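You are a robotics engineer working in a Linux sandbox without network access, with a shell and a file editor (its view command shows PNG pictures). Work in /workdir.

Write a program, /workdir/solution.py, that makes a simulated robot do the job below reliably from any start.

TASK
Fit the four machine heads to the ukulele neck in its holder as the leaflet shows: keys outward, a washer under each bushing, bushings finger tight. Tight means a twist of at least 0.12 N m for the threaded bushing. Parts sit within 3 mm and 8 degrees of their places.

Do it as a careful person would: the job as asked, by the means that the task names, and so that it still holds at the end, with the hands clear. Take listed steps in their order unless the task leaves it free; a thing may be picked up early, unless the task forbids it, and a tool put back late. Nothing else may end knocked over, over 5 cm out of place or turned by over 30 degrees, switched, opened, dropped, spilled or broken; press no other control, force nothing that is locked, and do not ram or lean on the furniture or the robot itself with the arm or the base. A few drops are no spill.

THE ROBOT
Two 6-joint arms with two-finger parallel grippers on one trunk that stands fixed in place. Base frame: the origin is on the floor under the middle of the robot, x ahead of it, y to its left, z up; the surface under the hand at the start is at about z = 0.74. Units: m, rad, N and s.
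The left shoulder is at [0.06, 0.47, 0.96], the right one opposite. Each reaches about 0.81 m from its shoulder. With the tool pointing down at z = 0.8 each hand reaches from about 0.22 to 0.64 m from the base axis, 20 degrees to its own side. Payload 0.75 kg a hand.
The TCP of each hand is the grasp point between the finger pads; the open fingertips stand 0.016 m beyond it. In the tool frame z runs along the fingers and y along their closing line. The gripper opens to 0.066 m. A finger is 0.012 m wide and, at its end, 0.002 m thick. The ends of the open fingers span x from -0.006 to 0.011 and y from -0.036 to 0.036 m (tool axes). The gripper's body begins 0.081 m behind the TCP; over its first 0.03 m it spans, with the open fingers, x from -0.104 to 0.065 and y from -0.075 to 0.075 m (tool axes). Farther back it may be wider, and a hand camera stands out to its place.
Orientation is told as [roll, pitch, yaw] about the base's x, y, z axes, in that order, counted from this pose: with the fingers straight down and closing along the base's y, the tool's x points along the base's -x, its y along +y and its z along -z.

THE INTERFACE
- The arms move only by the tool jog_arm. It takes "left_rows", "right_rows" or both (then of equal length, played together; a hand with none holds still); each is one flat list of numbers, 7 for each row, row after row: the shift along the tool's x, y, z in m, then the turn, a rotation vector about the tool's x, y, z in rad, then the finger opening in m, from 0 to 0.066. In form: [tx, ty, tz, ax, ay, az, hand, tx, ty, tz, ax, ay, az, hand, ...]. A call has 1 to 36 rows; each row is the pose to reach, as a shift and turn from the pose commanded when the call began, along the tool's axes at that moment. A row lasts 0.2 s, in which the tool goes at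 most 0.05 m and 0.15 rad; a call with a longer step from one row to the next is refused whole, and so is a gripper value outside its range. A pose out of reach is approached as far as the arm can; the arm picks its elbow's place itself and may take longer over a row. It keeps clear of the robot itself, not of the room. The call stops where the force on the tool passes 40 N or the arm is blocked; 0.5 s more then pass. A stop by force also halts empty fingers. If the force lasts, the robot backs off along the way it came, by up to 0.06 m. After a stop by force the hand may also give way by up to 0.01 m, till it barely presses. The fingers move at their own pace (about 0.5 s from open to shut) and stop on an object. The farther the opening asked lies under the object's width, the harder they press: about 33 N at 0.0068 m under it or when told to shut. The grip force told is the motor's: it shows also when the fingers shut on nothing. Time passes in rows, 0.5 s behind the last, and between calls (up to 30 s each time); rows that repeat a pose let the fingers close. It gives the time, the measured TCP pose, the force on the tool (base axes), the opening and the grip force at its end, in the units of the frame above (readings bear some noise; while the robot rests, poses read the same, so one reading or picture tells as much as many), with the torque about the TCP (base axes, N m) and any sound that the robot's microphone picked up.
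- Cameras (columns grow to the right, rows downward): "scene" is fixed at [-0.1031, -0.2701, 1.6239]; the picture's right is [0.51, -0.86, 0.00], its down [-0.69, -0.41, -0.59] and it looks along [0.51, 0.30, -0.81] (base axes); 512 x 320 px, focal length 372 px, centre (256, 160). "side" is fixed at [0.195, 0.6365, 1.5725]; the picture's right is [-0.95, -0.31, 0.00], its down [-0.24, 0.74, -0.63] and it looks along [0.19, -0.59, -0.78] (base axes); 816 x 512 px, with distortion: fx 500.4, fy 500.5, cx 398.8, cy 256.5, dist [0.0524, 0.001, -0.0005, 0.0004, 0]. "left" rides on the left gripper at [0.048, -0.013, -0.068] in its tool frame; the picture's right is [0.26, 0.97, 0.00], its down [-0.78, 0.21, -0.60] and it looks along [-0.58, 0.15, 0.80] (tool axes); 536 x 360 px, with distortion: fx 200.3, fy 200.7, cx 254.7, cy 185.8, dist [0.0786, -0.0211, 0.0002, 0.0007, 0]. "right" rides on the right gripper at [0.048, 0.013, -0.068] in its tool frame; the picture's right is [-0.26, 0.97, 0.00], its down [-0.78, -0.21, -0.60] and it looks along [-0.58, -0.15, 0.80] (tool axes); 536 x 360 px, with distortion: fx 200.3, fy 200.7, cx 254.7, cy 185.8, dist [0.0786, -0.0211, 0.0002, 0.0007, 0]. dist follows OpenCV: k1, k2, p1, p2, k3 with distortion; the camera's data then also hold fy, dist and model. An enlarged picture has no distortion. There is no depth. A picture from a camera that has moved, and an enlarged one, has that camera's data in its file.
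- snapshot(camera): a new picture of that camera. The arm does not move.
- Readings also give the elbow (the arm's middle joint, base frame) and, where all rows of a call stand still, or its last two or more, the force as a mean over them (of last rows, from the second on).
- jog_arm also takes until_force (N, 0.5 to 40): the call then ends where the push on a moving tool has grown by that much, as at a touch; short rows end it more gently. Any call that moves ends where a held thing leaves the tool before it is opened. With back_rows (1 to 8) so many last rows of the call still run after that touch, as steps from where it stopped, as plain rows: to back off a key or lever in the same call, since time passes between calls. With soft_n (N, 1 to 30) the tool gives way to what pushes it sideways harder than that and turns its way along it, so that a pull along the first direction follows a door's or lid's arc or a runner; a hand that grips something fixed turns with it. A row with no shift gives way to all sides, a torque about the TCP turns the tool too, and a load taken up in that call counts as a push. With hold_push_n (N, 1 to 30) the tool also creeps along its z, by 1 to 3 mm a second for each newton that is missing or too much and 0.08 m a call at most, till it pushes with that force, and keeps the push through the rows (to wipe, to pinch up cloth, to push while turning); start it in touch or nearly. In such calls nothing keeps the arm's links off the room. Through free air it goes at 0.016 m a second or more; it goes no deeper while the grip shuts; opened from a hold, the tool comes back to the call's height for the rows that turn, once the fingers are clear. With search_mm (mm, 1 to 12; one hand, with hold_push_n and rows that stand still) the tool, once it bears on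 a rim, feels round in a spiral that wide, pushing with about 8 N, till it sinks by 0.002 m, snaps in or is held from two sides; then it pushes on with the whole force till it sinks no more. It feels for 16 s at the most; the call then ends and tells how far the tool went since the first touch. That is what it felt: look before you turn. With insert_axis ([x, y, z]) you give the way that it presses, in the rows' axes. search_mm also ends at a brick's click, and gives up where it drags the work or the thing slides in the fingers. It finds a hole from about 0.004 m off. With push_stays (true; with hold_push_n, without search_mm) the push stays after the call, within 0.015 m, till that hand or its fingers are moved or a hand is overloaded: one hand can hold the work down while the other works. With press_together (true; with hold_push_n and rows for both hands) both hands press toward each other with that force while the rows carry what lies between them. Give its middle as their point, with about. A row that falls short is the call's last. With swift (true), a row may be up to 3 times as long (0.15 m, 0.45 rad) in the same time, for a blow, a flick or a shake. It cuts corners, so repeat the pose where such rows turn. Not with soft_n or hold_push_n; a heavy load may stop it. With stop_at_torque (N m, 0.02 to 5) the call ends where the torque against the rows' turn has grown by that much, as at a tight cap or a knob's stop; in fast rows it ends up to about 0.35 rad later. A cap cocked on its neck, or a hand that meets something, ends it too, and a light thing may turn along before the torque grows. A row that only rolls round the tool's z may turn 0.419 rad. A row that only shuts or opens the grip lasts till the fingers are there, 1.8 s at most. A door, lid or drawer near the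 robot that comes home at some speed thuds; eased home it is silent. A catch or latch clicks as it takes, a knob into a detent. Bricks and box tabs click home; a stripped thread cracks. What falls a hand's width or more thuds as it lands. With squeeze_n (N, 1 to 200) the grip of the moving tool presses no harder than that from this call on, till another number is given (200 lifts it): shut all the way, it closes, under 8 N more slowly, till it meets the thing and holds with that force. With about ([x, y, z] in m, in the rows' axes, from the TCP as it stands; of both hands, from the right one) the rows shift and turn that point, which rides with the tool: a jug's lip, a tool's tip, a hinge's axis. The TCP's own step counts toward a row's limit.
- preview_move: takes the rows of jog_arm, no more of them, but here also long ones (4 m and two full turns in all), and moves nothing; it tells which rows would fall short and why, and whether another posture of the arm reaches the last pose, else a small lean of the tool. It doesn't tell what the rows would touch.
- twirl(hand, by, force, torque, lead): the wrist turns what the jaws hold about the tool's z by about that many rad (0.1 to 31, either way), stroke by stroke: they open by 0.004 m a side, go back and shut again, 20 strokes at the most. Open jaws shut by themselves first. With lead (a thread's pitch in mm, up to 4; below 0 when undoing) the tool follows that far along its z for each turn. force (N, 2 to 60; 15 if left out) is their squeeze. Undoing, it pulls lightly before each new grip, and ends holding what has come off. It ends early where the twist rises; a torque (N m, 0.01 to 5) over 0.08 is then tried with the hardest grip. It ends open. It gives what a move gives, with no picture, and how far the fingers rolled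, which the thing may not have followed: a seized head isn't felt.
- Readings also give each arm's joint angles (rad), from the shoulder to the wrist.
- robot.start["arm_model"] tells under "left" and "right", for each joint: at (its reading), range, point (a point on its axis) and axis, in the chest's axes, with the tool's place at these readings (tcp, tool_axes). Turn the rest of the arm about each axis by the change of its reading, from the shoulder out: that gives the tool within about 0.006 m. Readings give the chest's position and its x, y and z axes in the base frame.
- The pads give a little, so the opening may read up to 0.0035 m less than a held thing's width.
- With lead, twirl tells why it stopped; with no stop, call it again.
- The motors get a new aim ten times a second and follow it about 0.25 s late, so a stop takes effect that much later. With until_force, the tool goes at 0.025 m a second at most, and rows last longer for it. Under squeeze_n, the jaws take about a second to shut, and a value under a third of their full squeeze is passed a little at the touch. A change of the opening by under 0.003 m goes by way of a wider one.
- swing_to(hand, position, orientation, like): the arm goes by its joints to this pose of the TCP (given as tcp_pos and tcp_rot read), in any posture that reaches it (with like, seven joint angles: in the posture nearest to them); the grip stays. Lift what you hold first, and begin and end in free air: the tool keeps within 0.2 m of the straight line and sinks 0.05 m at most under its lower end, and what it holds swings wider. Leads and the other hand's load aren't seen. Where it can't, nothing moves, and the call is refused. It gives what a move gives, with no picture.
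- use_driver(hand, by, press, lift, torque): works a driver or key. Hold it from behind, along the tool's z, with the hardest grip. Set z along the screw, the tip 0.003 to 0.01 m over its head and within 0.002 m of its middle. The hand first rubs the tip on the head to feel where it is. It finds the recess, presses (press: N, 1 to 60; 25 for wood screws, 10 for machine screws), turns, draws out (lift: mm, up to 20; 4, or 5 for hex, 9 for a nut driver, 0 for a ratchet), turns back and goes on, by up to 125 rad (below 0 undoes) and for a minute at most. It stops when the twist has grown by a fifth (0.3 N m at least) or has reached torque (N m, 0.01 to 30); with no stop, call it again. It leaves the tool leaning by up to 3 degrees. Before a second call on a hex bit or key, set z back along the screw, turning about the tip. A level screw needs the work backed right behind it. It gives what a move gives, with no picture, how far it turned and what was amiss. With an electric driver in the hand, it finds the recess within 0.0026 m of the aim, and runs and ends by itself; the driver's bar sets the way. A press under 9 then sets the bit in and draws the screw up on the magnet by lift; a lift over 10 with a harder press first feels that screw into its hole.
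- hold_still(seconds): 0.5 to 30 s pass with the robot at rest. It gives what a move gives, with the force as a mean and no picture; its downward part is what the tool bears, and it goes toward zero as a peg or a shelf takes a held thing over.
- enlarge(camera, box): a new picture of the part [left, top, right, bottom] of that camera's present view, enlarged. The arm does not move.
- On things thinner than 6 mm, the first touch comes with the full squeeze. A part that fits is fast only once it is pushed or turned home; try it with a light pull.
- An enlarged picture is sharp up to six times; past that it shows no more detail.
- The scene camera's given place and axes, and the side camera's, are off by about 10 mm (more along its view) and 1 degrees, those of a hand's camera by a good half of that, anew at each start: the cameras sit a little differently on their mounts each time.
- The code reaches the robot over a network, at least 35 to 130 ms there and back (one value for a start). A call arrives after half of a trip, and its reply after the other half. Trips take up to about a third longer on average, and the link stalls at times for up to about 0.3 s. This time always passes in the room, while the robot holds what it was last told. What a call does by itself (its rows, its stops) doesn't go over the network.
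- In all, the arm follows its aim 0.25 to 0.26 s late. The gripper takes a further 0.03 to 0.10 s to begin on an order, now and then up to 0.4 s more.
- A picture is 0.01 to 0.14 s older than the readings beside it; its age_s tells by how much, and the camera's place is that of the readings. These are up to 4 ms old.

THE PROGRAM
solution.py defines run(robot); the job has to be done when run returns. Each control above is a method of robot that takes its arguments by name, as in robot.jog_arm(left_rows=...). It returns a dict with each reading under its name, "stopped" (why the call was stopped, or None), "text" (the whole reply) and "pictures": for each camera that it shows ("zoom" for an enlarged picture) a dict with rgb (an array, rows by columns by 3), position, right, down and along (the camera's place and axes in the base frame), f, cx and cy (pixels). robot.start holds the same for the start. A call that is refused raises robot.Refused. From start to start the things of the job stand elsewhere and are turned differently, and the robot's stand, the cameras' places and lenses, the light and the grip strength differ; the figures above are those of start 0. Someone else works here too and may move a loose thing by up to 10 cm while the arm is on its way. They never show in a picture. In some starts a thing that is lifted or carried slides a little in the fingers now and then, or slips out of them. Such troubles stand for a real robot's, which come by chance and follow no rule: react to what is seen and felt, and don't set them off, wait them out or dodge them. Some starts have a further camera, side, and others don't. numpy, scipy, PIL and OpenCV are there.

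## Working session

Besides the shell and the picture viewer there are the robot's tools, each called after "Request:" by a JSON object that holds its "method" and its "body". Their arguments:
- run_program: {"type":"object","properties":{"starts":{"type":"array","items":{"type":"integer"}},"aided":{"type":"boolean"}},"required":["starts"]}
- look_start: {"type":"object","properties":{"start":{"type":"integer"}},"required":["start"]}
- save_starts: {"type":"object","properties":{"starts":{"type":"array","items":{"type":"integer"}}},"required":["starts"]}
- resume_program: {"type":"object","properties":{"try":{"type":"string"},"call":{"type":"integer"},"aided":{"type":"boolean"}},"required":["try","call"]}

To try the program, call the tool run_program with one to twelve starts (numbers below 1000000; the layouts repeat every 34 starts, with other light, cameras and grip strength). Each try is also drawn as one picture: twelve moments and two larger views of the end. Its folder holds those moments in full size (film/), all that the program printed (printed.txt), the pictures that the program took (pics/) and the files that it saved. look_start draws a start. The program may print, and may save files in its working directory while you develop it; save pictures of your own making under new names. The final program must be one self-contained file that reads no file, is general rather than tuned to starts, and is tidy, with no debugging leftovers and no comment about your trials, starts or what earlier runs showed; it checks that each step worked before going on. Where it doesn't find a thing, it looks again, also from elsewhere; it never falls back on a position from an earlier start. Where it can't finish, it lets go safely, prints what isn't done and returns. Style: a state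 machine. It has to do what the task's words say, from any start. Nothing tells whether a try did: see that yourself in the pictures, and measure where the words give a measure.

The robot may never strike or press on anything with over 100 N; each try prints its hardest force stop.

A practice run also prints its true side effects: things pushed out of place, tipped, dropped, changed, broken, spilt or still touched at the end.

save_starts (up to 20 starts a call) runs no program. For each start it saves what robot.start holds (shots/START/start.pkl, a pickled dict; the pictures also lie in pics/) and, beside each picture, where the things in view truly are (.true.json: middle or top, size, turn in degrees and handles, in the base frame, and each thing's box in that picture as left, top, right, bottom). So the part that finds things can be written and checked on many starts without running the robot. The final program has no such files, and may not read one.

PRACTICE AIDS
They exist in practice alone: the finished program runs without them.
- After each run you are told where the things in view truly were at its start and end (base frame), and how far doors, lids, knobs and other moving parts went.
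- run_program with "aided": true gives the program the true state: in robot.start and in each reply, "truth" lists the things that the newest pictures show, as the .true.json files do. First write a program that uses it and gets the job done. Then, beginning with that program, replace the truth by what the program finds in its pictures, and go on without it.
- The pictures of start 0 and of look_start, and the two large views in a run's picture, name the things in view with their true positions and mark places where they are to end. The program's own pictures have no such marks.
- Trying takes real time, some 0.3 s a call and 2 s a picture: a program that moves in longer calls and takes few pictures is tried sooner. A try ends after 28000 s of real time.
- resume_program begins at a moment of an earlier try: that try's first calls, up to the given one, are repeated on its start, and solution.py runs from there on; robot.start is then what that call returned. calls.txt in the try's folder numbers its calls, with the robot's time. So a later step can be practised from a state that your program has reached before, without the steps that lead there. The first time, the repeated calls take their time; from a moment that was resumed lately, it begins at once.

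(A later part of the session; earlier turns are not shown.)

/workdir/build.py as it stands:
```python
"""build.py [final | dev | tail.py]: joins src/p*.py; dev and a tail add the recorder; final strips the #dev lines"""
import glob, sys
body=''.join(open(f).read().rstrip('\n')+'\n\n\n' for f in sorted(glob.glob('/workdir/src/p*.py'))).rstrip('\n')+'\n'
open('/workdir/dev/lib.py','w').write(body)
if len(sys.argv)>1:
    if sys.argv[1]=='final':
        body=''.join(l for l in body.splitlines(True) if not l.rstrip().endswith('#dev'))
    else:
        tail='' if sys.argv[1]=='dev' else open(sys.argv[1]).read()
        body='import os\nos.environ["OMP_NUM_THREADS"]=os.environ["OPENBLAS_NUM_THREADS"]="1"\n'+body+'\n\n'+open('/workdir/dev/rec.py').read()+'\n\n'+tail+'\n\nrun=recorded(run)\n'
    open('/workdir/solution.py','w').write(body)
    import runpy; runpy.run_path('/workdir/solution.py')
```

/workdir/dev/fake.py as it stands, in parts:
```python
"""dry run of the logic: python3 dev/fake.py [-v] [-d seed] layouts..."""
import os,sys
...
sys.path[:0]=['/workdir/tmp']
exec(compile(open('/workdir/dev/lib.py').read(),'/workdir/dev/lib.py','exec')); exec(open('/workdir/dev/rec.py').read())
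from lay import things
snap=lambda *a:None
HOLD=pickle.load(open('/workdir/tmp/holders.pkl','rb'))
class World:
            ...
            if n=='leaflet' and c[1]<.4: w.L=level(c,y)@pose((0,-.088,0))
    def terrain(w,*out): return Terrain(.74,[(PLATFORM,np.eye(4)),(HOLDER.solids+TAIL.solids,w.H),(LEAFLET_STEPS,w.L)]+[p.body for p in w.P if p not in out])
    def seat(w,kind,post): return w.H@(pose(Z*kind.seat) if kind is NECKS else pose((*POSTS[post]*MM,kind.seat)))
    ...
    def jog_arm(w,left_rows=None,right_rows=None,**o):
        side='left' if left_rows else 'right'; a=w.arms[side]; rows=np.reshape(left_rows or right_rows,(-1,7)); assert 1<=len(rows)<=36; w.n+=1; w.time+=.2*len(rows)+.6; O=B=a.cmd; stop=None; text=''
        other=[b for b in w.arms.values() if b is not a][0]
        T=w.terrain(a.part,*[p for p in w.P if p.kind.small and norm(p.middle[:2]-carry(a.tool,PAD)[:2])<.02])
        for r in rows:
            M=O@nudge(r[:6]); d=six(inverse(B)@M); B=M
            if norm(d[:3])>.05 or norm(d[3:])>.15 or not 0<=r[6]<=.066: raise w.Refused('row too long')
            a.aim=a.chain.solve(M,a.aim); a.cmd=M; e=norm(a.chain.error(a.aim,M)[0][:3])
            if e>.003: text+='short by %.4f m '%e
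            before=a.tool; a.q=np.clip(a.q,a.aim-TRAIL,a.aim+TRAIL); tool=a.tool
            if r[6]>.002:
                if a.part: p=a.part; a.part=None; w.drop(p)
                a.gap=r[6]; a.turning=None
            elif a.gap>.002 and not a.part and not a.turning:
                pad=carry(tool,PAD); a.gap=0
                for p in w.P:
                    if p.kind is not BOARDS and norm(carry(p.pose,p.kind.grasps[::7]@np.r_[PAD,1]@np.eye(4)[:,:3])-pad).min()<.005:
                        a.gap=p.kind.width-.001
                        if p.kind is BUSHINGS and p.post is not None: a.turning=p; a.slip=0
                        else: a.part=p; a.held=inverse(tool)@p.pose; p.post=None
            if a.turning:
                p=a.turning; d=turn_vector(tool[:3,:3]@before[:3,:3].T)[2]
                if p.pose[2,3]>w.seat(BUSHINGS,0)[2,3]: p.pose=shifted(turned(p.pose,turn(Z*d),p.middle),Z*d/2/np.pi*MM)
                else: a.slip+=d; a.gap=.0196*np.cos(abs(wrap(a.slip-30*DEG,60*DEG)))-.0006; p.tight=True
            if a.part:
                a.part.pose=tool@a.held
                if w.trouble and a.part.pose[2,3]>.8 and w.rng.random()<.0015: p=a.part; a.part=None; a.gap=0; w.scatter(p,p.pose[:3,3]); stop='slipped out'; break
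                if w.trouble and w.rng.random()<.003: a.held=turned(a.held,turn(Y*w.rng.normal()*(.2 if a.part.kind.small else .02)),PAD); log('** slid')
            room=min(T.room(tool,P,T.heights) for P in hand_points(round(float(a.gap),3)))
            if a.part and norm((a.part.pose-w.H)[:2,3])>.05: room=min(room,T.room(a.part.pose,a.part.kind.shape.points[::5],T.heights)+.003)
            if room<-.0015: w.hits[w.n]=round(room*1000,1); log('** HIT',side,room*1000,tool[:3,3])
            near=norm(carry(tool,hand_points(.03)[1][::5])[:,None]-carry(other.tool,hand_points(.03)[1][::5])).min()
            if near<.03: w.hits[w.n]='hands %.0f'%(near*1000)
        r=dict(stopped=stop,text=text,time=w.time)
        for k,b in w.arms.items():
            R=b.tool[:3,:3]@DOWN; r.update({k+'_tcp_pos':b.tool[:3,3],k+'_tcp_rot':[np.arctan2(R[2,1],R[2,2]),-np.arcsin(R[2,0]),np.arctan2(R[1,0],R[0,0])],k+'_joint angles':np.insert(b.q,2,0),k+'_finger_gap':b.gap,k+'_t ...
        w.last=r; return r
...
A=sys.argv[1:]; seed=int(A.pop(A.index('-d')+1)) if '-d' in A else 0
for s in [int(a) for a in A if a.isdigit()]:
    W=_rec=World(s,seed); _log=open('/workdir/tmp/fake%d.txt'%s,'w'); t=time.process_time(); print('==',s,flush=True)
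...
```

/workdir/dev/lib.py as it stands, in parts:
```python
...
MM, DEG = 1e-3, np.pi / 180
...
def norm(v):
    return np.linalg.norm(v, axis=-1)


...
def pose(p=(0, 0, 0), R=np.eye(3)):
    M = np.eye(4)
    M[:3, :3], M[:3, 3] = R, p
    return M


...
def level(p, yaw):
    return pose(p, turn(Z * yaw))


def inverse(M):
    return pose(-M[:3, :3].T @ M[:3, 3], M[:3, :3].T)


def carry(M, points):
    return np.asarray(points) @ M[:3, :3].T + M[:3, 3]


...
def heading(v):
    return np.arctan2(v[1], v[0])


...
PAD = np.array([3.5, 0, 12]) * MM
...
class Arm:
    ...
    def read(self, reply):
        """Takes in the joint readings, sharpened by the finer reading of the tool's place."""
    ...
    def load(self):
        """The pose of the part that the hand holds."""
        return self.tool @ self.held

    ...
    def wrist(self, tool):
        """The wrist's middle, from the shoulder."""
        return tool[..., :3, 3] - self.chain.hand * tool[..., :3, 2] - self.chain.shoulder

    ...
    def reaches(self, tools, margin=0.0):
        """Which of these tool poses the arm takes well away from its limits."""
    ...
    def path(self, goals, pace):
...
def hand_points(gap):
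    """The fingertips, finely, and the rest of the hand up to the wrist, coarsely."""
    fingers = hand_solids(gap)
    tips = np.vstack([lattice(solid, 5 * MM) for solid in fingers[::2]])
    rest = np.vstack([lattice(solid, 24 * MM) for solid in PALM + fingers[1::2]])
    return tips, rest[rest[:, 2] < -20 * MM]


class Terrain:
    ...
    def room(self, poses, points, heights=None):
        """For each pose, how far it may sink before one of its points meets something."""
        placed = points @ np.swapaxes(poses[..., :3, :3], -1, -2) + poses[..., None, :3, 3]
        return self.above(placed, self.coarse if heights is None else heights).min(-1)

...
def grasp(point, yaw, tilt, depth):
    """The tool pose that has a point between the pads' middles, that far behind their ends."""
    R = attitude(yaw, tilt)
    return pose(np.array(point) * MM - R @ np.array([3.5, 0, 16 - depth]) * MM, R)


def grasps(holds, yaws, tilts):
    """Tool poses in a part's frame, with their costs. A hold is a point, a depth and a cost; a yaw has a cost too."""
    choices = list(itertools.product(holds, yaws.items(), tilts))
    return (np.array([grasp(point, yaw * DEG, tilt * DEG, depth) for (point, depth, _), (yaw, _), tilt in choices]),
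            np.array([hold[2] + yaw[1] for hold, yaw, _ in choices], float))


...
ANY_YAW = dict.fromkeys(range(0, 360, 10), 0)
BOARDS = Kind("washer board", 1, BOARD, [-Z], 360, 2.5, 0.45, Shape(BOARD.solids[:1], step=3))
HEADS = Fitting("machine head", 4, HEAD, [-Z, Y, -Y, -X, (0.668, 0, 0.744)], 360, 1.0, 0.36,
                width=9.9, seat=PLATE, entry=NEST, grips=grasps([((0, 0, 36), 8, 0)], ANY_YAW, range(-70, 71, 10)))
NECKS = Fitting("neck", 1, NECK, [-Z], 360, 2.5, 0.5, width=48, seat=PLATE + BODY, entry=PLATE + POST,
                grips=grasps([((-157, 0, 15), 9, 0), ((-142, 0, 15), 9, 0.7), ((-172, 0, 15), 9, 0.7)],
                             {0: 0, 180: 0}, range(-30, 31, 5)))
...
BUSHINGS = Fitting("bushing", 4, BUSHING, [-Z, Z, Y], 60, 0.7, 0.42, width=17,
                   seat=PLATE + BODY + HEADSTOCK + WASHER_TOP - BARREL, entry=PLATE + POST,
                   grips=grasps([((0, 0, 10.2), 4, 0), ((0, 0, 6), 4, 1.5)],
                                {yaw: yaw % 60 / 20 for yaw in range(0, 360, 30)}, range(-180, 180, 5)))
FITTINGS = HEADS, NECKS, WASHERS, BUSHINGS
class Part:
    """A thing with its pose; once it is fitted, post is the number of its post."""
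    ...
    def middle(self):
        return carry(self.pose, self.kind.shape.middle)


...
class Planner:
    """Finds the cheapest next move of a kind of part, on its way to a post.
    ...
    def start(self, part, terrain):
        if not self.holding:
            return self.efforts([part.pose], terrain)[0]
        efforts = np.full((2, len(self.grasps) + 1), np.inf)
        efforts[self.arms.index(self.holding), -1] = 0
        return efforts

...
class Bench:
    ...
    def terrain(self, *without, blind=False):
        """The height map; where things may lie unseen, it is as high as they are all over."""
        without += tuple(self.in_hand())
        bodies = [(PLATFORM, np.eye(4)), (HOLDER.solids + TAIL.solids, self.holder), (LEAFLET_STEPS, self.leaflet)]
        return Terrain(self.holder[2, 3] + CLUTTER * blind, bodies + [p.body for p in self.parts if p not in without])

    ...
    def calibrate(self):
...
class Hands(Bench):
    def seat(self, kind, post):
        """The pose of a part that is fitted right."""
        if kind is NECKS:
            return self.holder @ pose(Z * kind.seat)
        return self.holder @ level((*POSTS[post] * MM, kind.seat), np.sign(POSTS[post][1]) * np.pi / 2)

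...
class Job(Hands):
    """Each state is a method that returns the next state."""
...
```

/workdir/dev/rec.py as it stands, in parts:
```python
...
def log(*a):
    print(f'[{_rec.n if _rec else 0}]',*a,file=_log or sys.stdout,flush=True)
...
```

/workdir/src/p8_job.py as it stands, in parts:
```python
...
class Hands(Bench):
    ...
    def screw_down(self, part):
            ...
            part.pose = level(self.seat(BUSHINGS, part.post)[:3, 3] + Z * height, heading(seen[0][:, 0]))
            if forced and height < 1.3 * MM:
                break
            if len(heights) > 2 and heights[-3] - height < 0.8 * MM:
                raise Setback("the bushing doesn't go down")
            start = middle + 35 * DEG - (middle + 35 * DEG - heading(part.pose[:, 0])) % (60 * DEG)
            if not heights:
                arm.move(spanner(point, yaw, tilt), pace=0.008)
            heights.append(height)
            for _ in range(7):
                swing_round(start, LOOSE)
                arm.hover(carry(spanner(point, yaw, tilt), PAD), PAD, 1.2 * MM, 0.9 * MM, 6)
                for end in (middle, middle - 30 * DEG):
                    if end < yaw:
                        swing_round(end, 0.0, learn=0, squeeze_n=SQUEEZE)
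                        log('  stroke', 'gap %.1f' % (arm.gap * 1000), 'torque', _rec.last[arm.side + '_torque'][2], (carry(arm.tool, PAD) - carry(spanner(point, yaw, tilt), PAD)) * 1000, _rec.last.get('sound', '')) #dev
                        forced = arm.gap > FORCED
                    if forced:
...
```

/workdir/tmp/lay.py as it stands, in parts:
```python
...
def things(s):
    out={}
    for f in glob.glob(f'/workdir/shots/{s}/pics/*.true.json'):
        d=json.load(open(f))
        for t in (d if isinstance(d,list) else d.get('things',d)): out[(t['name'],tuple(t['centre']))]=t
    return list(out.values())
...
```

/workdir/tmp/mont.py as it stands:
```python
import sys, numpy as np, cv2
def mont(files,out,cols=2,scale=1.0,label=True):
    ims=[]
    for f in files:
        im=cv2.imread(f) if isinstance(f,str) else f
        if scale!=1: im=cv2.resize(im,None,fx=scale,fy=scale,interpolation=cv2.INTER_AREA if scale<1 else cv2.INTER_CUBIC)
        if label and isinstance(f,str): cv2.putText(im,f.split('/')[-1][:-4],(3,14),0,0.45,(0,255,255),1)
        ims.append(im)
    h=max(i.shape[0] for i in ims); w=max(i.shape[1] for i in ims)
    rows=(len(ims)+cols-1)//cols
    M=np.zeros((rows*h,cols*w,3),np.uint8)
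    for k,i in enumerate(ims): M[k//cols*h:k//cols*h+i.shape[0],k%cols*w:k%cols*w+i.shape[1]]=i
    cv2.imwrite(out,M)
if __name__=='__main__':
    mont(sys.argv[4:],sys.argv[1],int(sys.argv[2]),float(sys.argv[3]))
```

```bash
cd /workdir && python3 - <<'E'
import pickle,numpy as np
H=pickle.load(open('tmp/holders.pkl','rb'))
for s in range(20):
    M=H[s]; print(s,np.round(M[:3,3]*1000),round(np.degrees(np.arctan2(M[1,0],M[0,0]))), 'dist L %.0f R %.0f'%tuple(1000*np.hypot(M[0,3]-.06,M[1,3]-y) for y in (.47,-.47)))
E
python3 tmp/lay.py; grep -n "fitted\b" tmp/fake2.txt | head -20 | cut -c1-150
```

```text
0 [461.  16. 740.] -92 dist L 606 R 630
1 [506.  76. 740.] -88 dist L 595 R 705
2 [425.  25. 740.] -92 dist L 576 R 615
3 [461.  85. 740.] -92 dist L 556 R 685
4 [461.  70. 740.] -88 dist L 566 R 673
5 [563.  13. 740.] -92 dist L 680 R 697
6 [446.   7. 740.] -92 dist L 603 R 614
7 [443. 127. 740.] -92 dist L 514 R 709
8 [506.  55. 740.] -88 dist L 609 R 689
9 [491.  55. 740.] -92 dist L 598 R 679
10 [704.  37. 740.] -88 dist L 776 R 820
11 [452.  25. 740.] -92 dist L 593 R 631
12 [506. 115. 740.] -88 dist L 570 R 736
13 [470.  19. 740.] -92 dist L 610 R 638
14 [458.  25. 740.] -92 dist L 597 R 635
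15 [506.  76. 740.] -92 dist L 595 R 705
16 [515. -17. 740.] -92 dist L 666 R 642
17 [503.  67. 740.] -92 dist L 599 R 696
18 [518. 103. 740.] -92 dist L 587 R 734
19 [509.  70. 740.] -92 dist L 601 R 702
66:[76] fitted machine head 0 merit 0.80 [ 0.21  0.09 -0.17] lean 0.0 yaw 0.0
83:[92] fitted machine head 2 merit 0.80 [-0.17  0.08  0.11] lean 0.0 yaw 0.0
100:[107] fitted machine head 1 merit 0.80 [ 0.06 -0.14  0.1 ] lean 0.0 yaw 0.0
117:[122] fitted machine head 3 merit 0.80 [ 0.05 -0.26 -0.09] lean 0.0 yaw -0.0
121:[126] fitted machine head 0 merit 0.80 [ 0.11 -0.15  0.08] lean 0.0 yaw 0.0
123:[127] fitted machine head 1 merit 0.80 [0.07 0.13 0.1 ] lean 0.0 yaw 0.0
125:[128] fitted machine head 2 merit 0.80 [-0.08 -0.15  0.17] lean 0.0 yaw 0.0
127:[129] fitted machine head 3 merit 0.80 [ 0.03 -0.13 -0.15] lean 0.0 yaw -0.0
177:[178] fitted washer 0 merit 0.80 [-0.03  0.29 -0.  ] lean 0.0 yaw 0.0
201:[198] fitted washer 1 merit 0.80 [0.05 0.03 0.21] lean 0.0 yaw 0.0
228:[221] fitted washer 2 merit 0.80 [ 0.09  0.01 -0.01] lean 0.0 yaw 0.0
252:[241] fitted washer 3 merit 0.80 [ 0.09  0.07 -0.03] lean 0.0 yaw -0.0
257:[246] fitted washer 0 merit 0.80 [-0.07 -0.01 -0.04] lean 0.0 yaw 0.0
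260:[248] fitted washer 1 merit 0.80 [ 0.2   0.03 -0.07] lean 0.0 yaw 0.0
263:[250] fitted washer 2 merit 0.80 [-0.12 -0.02 -0.16] lean 0.0 yaw 0.0
266:[252] fitted washer 3 merit 0.80 [ 0.1  -0.25 -0.23] lean 0.0 yaw -0.0
285:[271] fitted bushing 0 merit 0.80 [ 0.15 -0.01  6.13] lean 0.0 yaw 0.0
291:[275] fitted bushing 0 merit 0.80 [-0.08 -0.01  5.91] lean 0.0 yaw 0.0
314:[299] fitted bushing 0 merit 0.80 [-0.04 -0.06  5.01] lean 0.0 yaw 0.0
338:[323] fitted bushing 0 merit 0.80 [-0.12 -0.32  3.77] lean 0.0 yaw 0.0
```

View /workdir/tmp/lay.png

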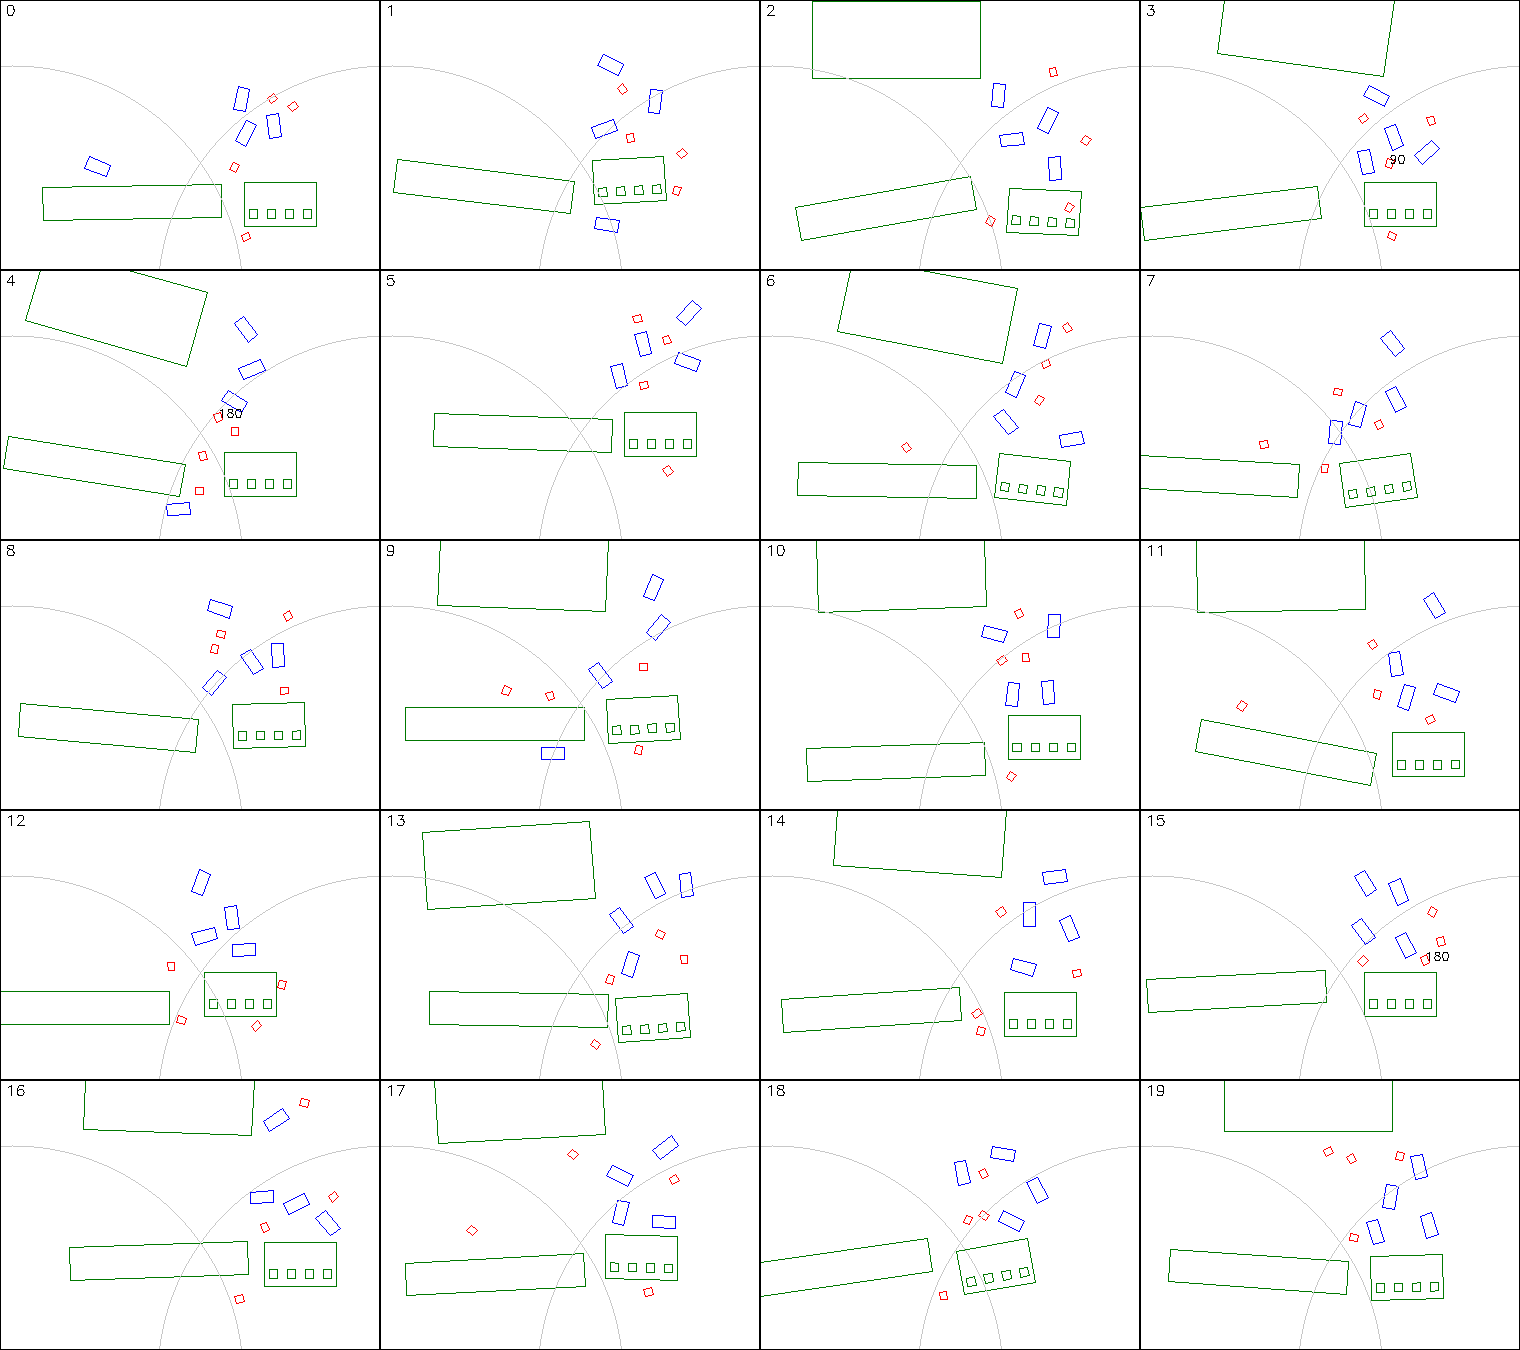

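```bash
cd /workdir && grep -H " chi " runs/*/log.txt | sed -E 's/runs\/([0-9]+_start[0-9]+).*\] \[([ 0-9.-]+)\] mm \[([ 0-9.-]+)\] deg (\[[ 0-9.-]+\]).*/\1 \2 \3 \4/' | cut -c1-200 | tail -30; ls runs | tr '\n' ' '; cat shots/9/pics/*scene*.true.json | head -c 1500
```

```text
runs/014_start0/log.txt:[29] chi [2.6, 3.1, 1.5, 3.2, 3.2, 4.6, 3.9, 2.6, 3.6, 1.6, 3.3, 4.9]
runs/014_start12/log.txt:[29] chi [13.6, 11.4, 16.9, 6.9, 7.4, 9.3, 5.5, 1.2, 2.8, 1.7, 4.2, 2.6]
runs/014_start5/log.txt:[29] chi [2.7, 2.5, 3.1, 2.5, 4.9, 4.1, 5.4, 5.1, 5.1, 7.2, 5.3]
runs/018_start0/log.txt:[29] chi [2.2, 4.8, 1.8, 4.2, 2.0, 5.6, 4.9, 2.0, 2.8, 1.9, 2.6, 4.3]
028_start0 453.84  18.7  739.81   0.     0.   -90.34 [617.11 187.62 739.13]
028_start12 499.1  130.31 739.84   0.     0.   -89.15 [643.   263.46 738.71]
028_start15 510.49  62.83 740.82   0.     0.   -91.21 [717.74  97.79 739.85]
028_start2 451.31  19.65 736.62   0.    0.  -90.3 [608.65 158.57 736.73]
028_start3 458.2   62.91 740.12   0.     0.   -90.56 [646.35  89.67 739.92]
028_start4 451.24  70.91 741.8    0.    0.  -89.3 [614.68 239.37 743.25]
028_start41 456.94 119.92 739.48   0.    0.  -90.5 [612.39 158.44 738.35]
028_start42 502.56  71.93 740.67   0.     0.   -89.98 [688.48  87.1  740.82]
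028_start47 463.03  17.42 740.11   0.     0.   -90.38 [580.48 167.54 741.08]
028_start5 555.    25.33 741.68   0.     0.   -89.39 [694.54 127.44 741.89]
028_start52 507.42 126.82 741.22   0.     0.   -89.44 [650.07 163.34 740.52]
029_start15 509.71  63.45 740.91   0.     0.   -91.03 [716.69  97.84 740.03]
029_start16 507.52 -22.89 740.75   0.     0.   -89.03 [678.37  89.83 740.8 ]
029_start2 449.53  19.55 739.49   0.     0.   -90.31 [602.61 159.16 739.55]
029_start3 456.77  61.54 740.12   0.     0.   -90.73 [645.52  87.15 739.99]
029_start4 450.48  70.25 740.76   0.     0.   -89.45 [614.49 237.57 742.1 ]
029_start40 456.11  17.76 739.9    0.     0.   -90.39 [615.76  94.35 739.83]
029_start43 507.9   77.13 740.12   0.     0.   -89.46 [633.63 156.95 740.53]
029_start53 504.48  67.68 738.84   0.    0.  -90.4 [674.75  78.43 739.44]
030_start15 509.62  63.72 740.76   0.   0. -91. [715.26  99.08 739.82]
030_start16 508.16 -23.16 741.1    0.     0.   -89.11 [679.49  88.96 741.22]
030_start3 456.69  61.78 741.34   0.     0.   -90.77 [645.64  87.26 741.24]
030_start36 449.58  19.35 739.73   0.     0.   -90.34 [608.42 158.6  739.54]
030_start4 450.71  70.71 740.6    0.     0.   -89.48 [614.66 238.05 741.93]
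030_start43 507.08  76.97 740.48   0.     0.   -89.47 [633.32 154.7  740.91]
030_start53 503.96  67.37 739.75   0.     0.   -90.46 [675.96  73.56 740.34]
002_start0 004_start0 005_start0 005_start1 006_start0 006_start14 006_start3 006_start6 007_start0 008_start3 008_start4 009_start15 009_start3 010_start0 011_start0 012_start1 013_start1 014_start0 014_start12 014_start5 015_start1 016_start0 016_start1 017_start1 018_start0 019_start0 020_start0 021_start0 022_start0 023_start0 024_start0 025_start0 026_start0 027_start10 027_start12 027_start15 027_start16 027_start2 027_start3 027_start4 027_start41 027_start42 027_start47 027_start5 027_start52 028_start0 028_start12 028_start15 028_start16 028_start2 028_start3 028_start4 028_start41 028_start42 028_start47 028_start5 028_start52 029_start15 029_start16 029_start2 029_start3 029_start4 029_start40 029_start43 029_start53 030_start15 030_start16 030_start3 030_start36 030_start4 030_start43 030_start53 {"time_s": 0.0, "things": [{"name": "machine head", "centre": [0.266, 0.068, 0.765], "size": [0.03, 0.058, 0.05], "yaw": 180.0, "tilt": 0, "foot_top_z": [0.74, 0.79], "box": [207, 204, 227, 226]}, {"name": "machine head", "centre": [0.462, -0.051, 0.765], "size": [0.03, 0.058, 0.05], "yaw": 126.0, "tilt": 0, "foot_top_z": [0.74, 0.79], "box": [296, 190, 308, 214]}, {"name": "machine head", "centre": [0.681, -0.184, 0.765], "size": [0.03, 0.058, 0.05], "yaw": -112.0, "tilt": 0, "foot_top_z": [0.74, 0.79], "box": [381, 183, 401, 198]}, {"name": "machine head", "centre": [0.581, -0.196, 0.765], "size": [0.03, 0.058, 0.05], "yaw": 48.0, "tilt": 0, "foot_top_z": [0.74, 0.79]}, {"name": "bass ukulele neck", "centre": [0.34, 0.213, 0.754], "size": [0.446, 0.082, 0.028], "yaw": -90.0, "tilt": 0, "foot_top_z": [0.74, 0.768],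 "box": [156, 117, 266, 227]}, {"name": "washer", "centre": [0.324, -0.092, 0.759], "size": [0.021, 0.021, 0.002], "yaw": -87.0, "tilt": 0, "foot_top_z": [0.758, 0.76], "box": [270, 241, 279, 249]}, {"name": "washer", "centre": [0.326, -0.137, 0.759], "size": [0.021, 0.021, 0.002], "yaw": -87.0, "tilt": 0, "foot_top_z": [0.758, 0.76], "box": [283, 253, 292, 261]}, {"name": "washer", "centre": [0.329, -0.181, 0.759], "size": [0.021, 0.021, 0.002], "yaw": -87.0, "tilt": 0, "foot_top_z": [0.758, 0.76], "box": [297, 265, 305, 274]}, {"name": "washer", "centre": [0.331, -0.226, 0.759], "size": [0.021, 0.021, 0.002], "yaw": -87.0, "tilt": 0, "foot_top_z": [0.758, 0.76], 
```

```bash
cd /workdir && ls shots/9/pics; python3 tmp/mont.py tmp/m.png 3 1.0 shots/{7,9,10,17,19,5}/pics/*scene.png
```

```text
000_left.json
000_left.png
000_left.true.json
000_right.json
000_right.png
000_right.true.json
000_scene.json
000_scene.png
000_scene.true.json
000_side.json
000_side.png
000_side.true.json
```

```bash
cd /workdir && python3 - <<'E'
import pickle,numpy as np,glob,re,sys
sys.path.insert(0,'tmp'); from lay import things
exec(open('dev/lib.py').read())
H=pickle.load(open('tmp/holders.pkl','rb')); L={}
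real={}
for f in sorted(glob.glob('runs/*/log.txt')):
    s=int(re.search(r'start(\d+)',f)[1])%34
    m=re.search(r' chi .*\] \[([ \d.-]+)\] mm \[([ \d.-]+)\] deg \[([ \d.-]+)\] mm \[([ \d.-]+)\]',open(f).read().replace('\n ',' '))
    if m: real[s]=[np.array(x.split(),float) for x in m.groups()]
for s in range(20):
    T=things(s); b=[t for t in T if t['name']=='washer board'][0]; n=[t for t in T if 'neck' in t['name']][0]
    print(s,real[s][0] if s in real else None,np.round(H[s][:3,3]*1000),b['centre'],n['centre'],real[s][2:] if s in real else '')
    if s in real:
        H[s]=level([*real[s][0][:2]/1000,.74],real[s][1][2]*DEG); L[s]=level([*real[s][2][:2]/1000,.74],real[s][3][2]*DEG)
pickle.dump((H,L),open('tmp/holders2.pkl','wb'))
E
```

```text
0 [453.84  18.7  739.81] [461.  16. 740.] [0.29, -0.2, 0.749] [0.294, 0.169, 0.754] [array([617.11, 187.62, 739.13]), array([   0.  ,    0.  , -105.13])]
1 None [506.  76. 740.] [0.348, -0.123, 0.749] [0.333, 0.239, 0.754] 
2 [449.58  19.35 739.73] [425.  25. 740.] [0.27, -0.21, 0.749] [0.279, 0.185, 0.754] [array([608.42, 158.6 , 739.54]), array([  0.  ,   0.  , -91.48])]
3 [456.69  61.78 741.34] [461.  85. 740.] [0.29, -0.15, 0.749] [0.267, 0.272, 0.754] [array([645.64,  87.26, 741.24]), array([  0.  ,   0.  , -98.93])]
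4 [450.71  70.71 740.6 ] [461.  70. 740.] [0.29, -0.15, 0.749] [0.309, 0.264, 0.754] [array([614.66, 238.05, 741.93]), array([   0.  ,    0.  , -104.62])]
5 [555.    25.33 741.68] [563.  13. 740.] [0.39, -0.2, 0.749] [0.393, 0.143, 0.754] [array([694.54, 127.44, 741.89]), array([  0.  ,   0.  , -86.62])]
6 [456.11  17.76 739.9 ] [446.   7. 740.] [0.276, -0.182, 0.749] [0.274, 0.182, 0.754] [array([615.76,  94.35, 739.83]), array([   0.  ,    0.  , -102.83])]
7 [456.94 119.92 739.48] [443. 127. 740.] [0.274, -0.096, 0.749] [0.285, 0.326, 0.754] [array([612.39, 158.44, 738.35]), array([  0.  ,   0.  , -95.55])]
8 [502.56  71.93 740.67] [506.  55. 740.] [0.336, -0.173, 0.749] [0.33, 0.229, 0.754] [array([688.48,  87.1 , 740.82]), array([  0.  ,   0.  , -86.81])]
9 [507.08  76.97 740.48] [491.  55. 740.] [0.352, -0.158, 0.749] [0.34, 0.213, 0.754] [array([633.32, 154.7 , 740.91]), array([  0.  ,   0.  , -91.09])]
10 None [704.  37. 740.] [0.306, -0.211, 0.749] [0.245, 0.16, 0.754] 
11 None [452.  25. 740.] [0.263, -0.221, 0.749] [0.269, 0.135, 0.754] 
12 [499.1  130.31 739.84] [506. 115. 740.] [0.34, -0.1, 0.749] [0.306, 0.3, 0.754] [array([643.  , 263.46, 738.71]), array([  0.  ,   0.  , -80.73])]
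13 [463.03  17.42 740.11] [470.  19. 740.] [0.279, -0.183, 0.749] [0.302, 0.153, 0.754] [array([580.48, 167.54, 741.08]), array([  0.  ,   0.  , -87.15])]
14 None [458.  25. 740.] [0.29, -0.2, 0.749] [0.3, 0.221, 0.754] 
15 [509.62  63.72 740.76] [506.  76. 740.] [0.34, -0.15, 0.749] [0.347, 0.258, 0.754] [array([715.26,  99.08, 739.82]), array([  0.  ,   0.  , -89.89])]
16 [508.16 -23.16 741.1 ] [515. -17. 740.] [0.34, -0.25, 0.749] [0.347, 0.102, 0.754] [array([679.49,  88.96, 741.22]), array([  0.  ,   0.  , -92.67])]
17 None [503.  67. 740.] [0.356, -0.154, 0.749] [0.313, 0.212, 0.754] 
18 [507.42 126.82 741.22] [518. 103. 740.] [0.333, -0.09, 0.749] [0.331, 0.296, 0.754] [array([650.07, 163.34, 740.52]), array([  0.  ,   0.  , -87.82])]
19 [503.96  67.37 739.75] [509.  70. 740.] [0.306, -0.168, 0.749] [0.321, 0.203, 0.754] [array([675.96,  73.56, 740.34]), array([  0.  ,   0.  , -90.28])]
```

View /workdir/tmp/m.png

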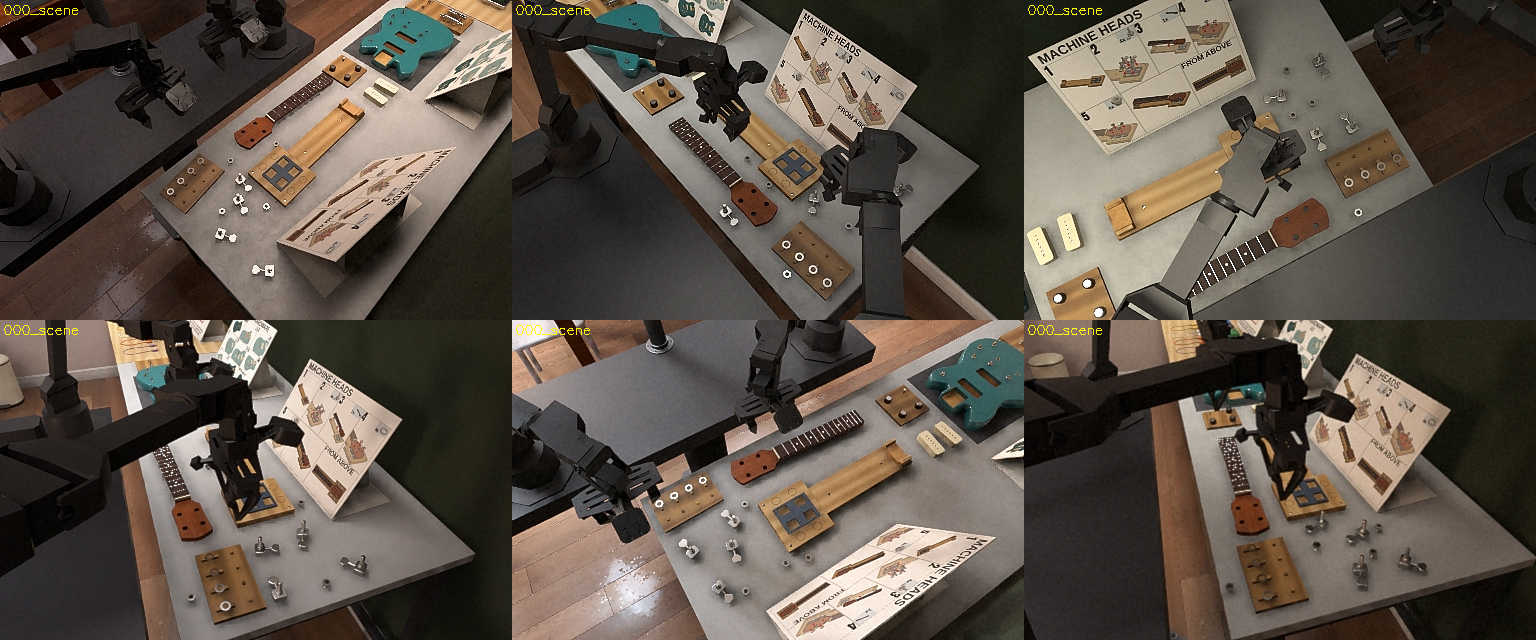

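```bash
cd /workdir && python3 - <<'E'
import pickle,numpy as np
exec(open('dev/lib.py').read())
H,L=pickle.load(open('tmp/holders2.pkl','rb'))
for s,p in {1:(507,77),10:(456,19),11:(456,19),14:(456,19),17:(507,70)}.items(): H[s]=level([p[0]/1000,p[1]/1000,.74],-90*DEG)
pickle.dump((H,L),open('tmp/holders2.pkl','wb'))
s=open('dev/fake.py').read()
s=s.replace("HOLD=pickle.load(open('/workdir/tmp/holders.pkl','rb'))","HOLD,LEAF=pickle.load(open('/workdir/tmp/holders2.pkl','rb'))")
s=s.replace("    def terrain(w,*out)","        w.L=LEAF.get(s,w.L)\n    def terrain(w,*out)")
s=s.replace("if p.kind is not BOARDS and norm(","if p.kind is not BOARDS and not a.turning and not a.part and not (p.post is not None and any(o.post is not None and FITTINGS.index(o.kind)>FITTINGS.index(p.kind) and (o.post==p.post or o.kind is NECKS) for o in w.P)) and norm(")
s=s.replace("            room=min(T.room(tool,P","            if a.part: T=w.terrain(a.part,*[p for p in w.P if p.kind.small and norm(p.middle[:2]-carry(a.tool,PAD)[:2])<.02]) if r is rows[0] or a.part is not had else T; had=a.part\n            room=min(T.room(tool,P")
s=s.replace("stop=None; text=''","stop=None; text=''; had=a.part")
s=s.replace("for s in [int(a) for a in A if a.isdigit()]:","for s in [int(a) for a in A if a.isdigit()] if __name__=='__main__' else []:")
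open('dev/fake.py','w').write(s)
E
cat > tmp/t1.py <<'E'
import sys; sys.argv=sys.argv[:1]
__name__='x'
exec(open('/workdir/dev/fake.py').read())
for s in range(20):
    W=_rec=World(s,0); J=Job(W); J.calibrate(); J.parts=[Part(p.kind,p.pose) for p in W.P]
    out=[]
    for p in J.parts:
        if p.kind not in (BUSHINGS,HEADS): continue
        built=[Part(HEADS,J.seat(HEADS,k),k) for k in range(4)]+[Part(NECKS,J.seat(NECKS,0),0)]
        r=[]
        keep=J.parts
        for parts in (keep, [q for q in keep if q.kind not in (HEADS,NECKS)]+built)[:1+(p.kind is BUSHINGS)]:
            J.parts=parts; e=Planner(J.arms,p.kind,0).start(p,J.terrain(p)); k=np.unravel_index(e.argmin(),e.shape)
            r.append((round(float(e.min()),1),'LR'[k[0]],round(np.arccos(-(p.pose@p.kind.grasps[k[1]])[2,2])/DEG),int(np.isfinite(e).sum())))
        J.parts=keep
        if max(x[0] for x in r)>3.5: print(s,p.kind.name,np.round(p.middle*1000),np.round(carry(inverse(J.holder),p.middle)*1000),r)
print(J.arms[0].chain.hand,J.arms[0].chain.shoulder)
E
python3 tmp/t1.py
```

```text
5 bushing [ 678. -144.  747.] [171. 121.   7.] [(3.8, 'R', 40, 4), (2.2, 'R', 40, 8)]
12 machine head [618.  -2. 765.] [134. 117.  25.] [(4.2, 'R', 50, 1)]
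17 bushing [614.  18. 747.] [ 52. 107.   7.] [(inf, 'L', 180, 0), (inf, 'L', 180, 0)]
19 bushing [603. -29. 747.] [ 96. 100.   7.] [(3.6, 'R', 40, 6), (3.6, 'R', 40, 6)]
19 bushing [622.  28. 747.] [ 38. 118.   7.] [(inf, 'L', 180, 0), (inf, 'L', 180, 0)]
0.19972548660701078 [0.06 0.47 0.96]
```

```bash
cd /workdir && cat > tmp/t2.py <<'E'
import sys; sys.argv=sys.argv[:1]
__name__='x'
exec(open('/workdir/dev/fake.py').read())
for s,c in ((17,(614,18)),(19,(622,28))):
    W=_rec=World(s,0); J=Job(W); J.calibrate(); J.parts=[Part(p.kind,p.pose) for p in W.P]
    p=min(J.parts,key=lambda p:norm(p.middle[:2]*1000-c))
    built=[Part(HEADS,J.seat(HEADS,k),k) for k in range(4)]+[Part(NECKS,J.seat(NECKS,0),0)]
    keep=J.parts
    for nm,parts in (('now',keep),('noheads',[q for q in keep if q.kind is not HEADS]),('built', [q for q in keep if q.kind not in (HEADS,NECKS)]+built)):
        J.parts=parts; T=J.terrain(p)
        for arm in J.arms:
          for lim in (.591,.598,.603):
            ch=list(itertools.product(range(0,360,5),range(-60,61,2)))
            tools=np.array([pose(p.pose[:3,3])@grasp((0,0,10.2),y*DEG,t*DEG,4) for y,t in ch])
            ok=norm(arm.wrist(tools))<lim
            REACH=.61; ok&=arm.reaches(tools,0)
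            if not ok.any(): continue
            tips,rest=hand_points(.032)
            r=T.room(tools,rest,T.fine); r[~ok]=-1; k=r.argmax()
            print(s,nm,arm.side,lim,ch[k],'room %.1f'%(r[k]*1000),'tips %.1f'%(1000*T.room(tools[k],tips,T.fine)),'hexyaw',round(heading(p.pose[:,0])/DEG)%60, 'n>6',(r>.006).sum())
E
python3 tmp/t2.py; ls runs/030_start53 | head -30
```

```text
17 now left 0.591 (315, 38) room 7.0 tips -3.7 hexyaw 49 n>6 4
17 now left 0.598 (310, 36) room 10.4 tips -3.3 hexyaw 49 n>6 14
17 now left 0.603 (125, -34) room 14.7 tips -6.5 hexyaw 49 n>6 29
17 now right 0.591 (35, 48) room 11.5 tips -6.1 hexyaw 49 n>6 3
17 now right 0.598 (35, 44) room 14.7 tips -5.2 hexyaw 49 n>6 8
17 now right 0.603 (35, 42) room 16.2 tips -4.7 hexyaw 49 n>6 13
17 noheads left 0.591 (315, 38) room 7.0 tips -3.7 hexyaw 49 n>6 4
17 noheads left 0.598 (310, 36) room 10.4 tips -3.3 hexyaw 49 n>6 14
17 noheads left 0.603 (125, -34) room 14.7 tips -6.5 hexyaw 49 n>6 29
17 noheads right 0.591 (35, 48) room 11.5 tips -6.1 hexyaw 49 n>6 6
17 noheads right 0.598 (35, 44) room 14.7 tips -5.2 hexyaw 49 n>6 19
17 noheads right 0.603 (35, 42) room 16.2 tips -4.7 hexyaw 49 n>6 29
17 built left 0.591 (295, 44) room -14.3 tips -7.4 hexyaw 49 n>6 0
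17 built left 0.598 (290, 44) room -10.0 tips -7.4 hexyaw 49 n>6 0
17 built left 0.603 (295, 40) room -6.6 tips -6.7 hexyaw 49 n>6 0
17 built right 0.591 (55, 50) room 9.9 tips -6.6 hexyaw 49 n>6 1
17 built right 0.598 (55, 48) room 11.5 tips -6.1 hexyaw 49 n>6 7
17 built right 0.603 (60, 46) room 13.1 tips -7.8 hexyaw 49 n>6 12
19 now left 0.591 (315, 38) room 7.0 tips 4.0 hexyaw 58 n>6 5
19 now left 0.598 (130, -34) room 14.7 tips 0.9 hexyaw 58 n>6 19
19 now left 0.603 (125, -34) room 14.7 tips 0.9 hexyaw 58 n>6 33
19 now right 0.598 (45, 50) room 9.9 tips -0.9 hexyaw 58 n>6 4
19 now right 0.603 (45, 48) room 11.5 tips -0.1 hexyaw 58 n>6 9
19 noheads left 0.591 (315, 38) room 7.0 tips 4.0 hexyaw 58 n>6 5
19 noheads left 0.598 (130, -34) room 14.7 tips 0.9 hexyaw 58 n>6 19
19 noheads left 0.603 (125, -34) room 14.7 tips 0.9 hexyaw 58 n>6 33
19 noheads right 0.598 (45, 50) room 9.9 tips -0.9 hexyaw 58 n>6 4
19 noheads right 0.603 (45, 48) room 11.5 tips -0.1 hexyaw 58 n>6 9
19 built left 0.591 (295, 46) room -0.7 tips 0.8 hexyaw 58 n>6 0
19 built left 0.598 (295, 42) room 3.4 tips 2.4 hexyaw 58 n>6 0
19 built left 0.603 (295, 40) room 4.9 tips 3.2 hexyaw 58 n>6 0
19 built right 0.598 (55, 52) room 1.2 tips -3.6 hexyaw 58 n>6 0
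19 built right 0.603 (60, 52) room 7.0 tips -1.8 hexyaw 58 n>6 1
calls.txt
film
film.png
log.txt
pics
printed.txt
rec.pkl
solution.py
views.pkl
```

```bash
cd /workdir && python3 - <<'E'
s=open('src/p8_job.py').read()
s=s.replace("""            heights.append(height)
            for _ in range(7):""","""            heights, forced = heights + [height], False
            for _ in range(7):""")
open('src/p8_job.py','w').write(s)
E
python3 build.py dev
```

```text
(no output)
```

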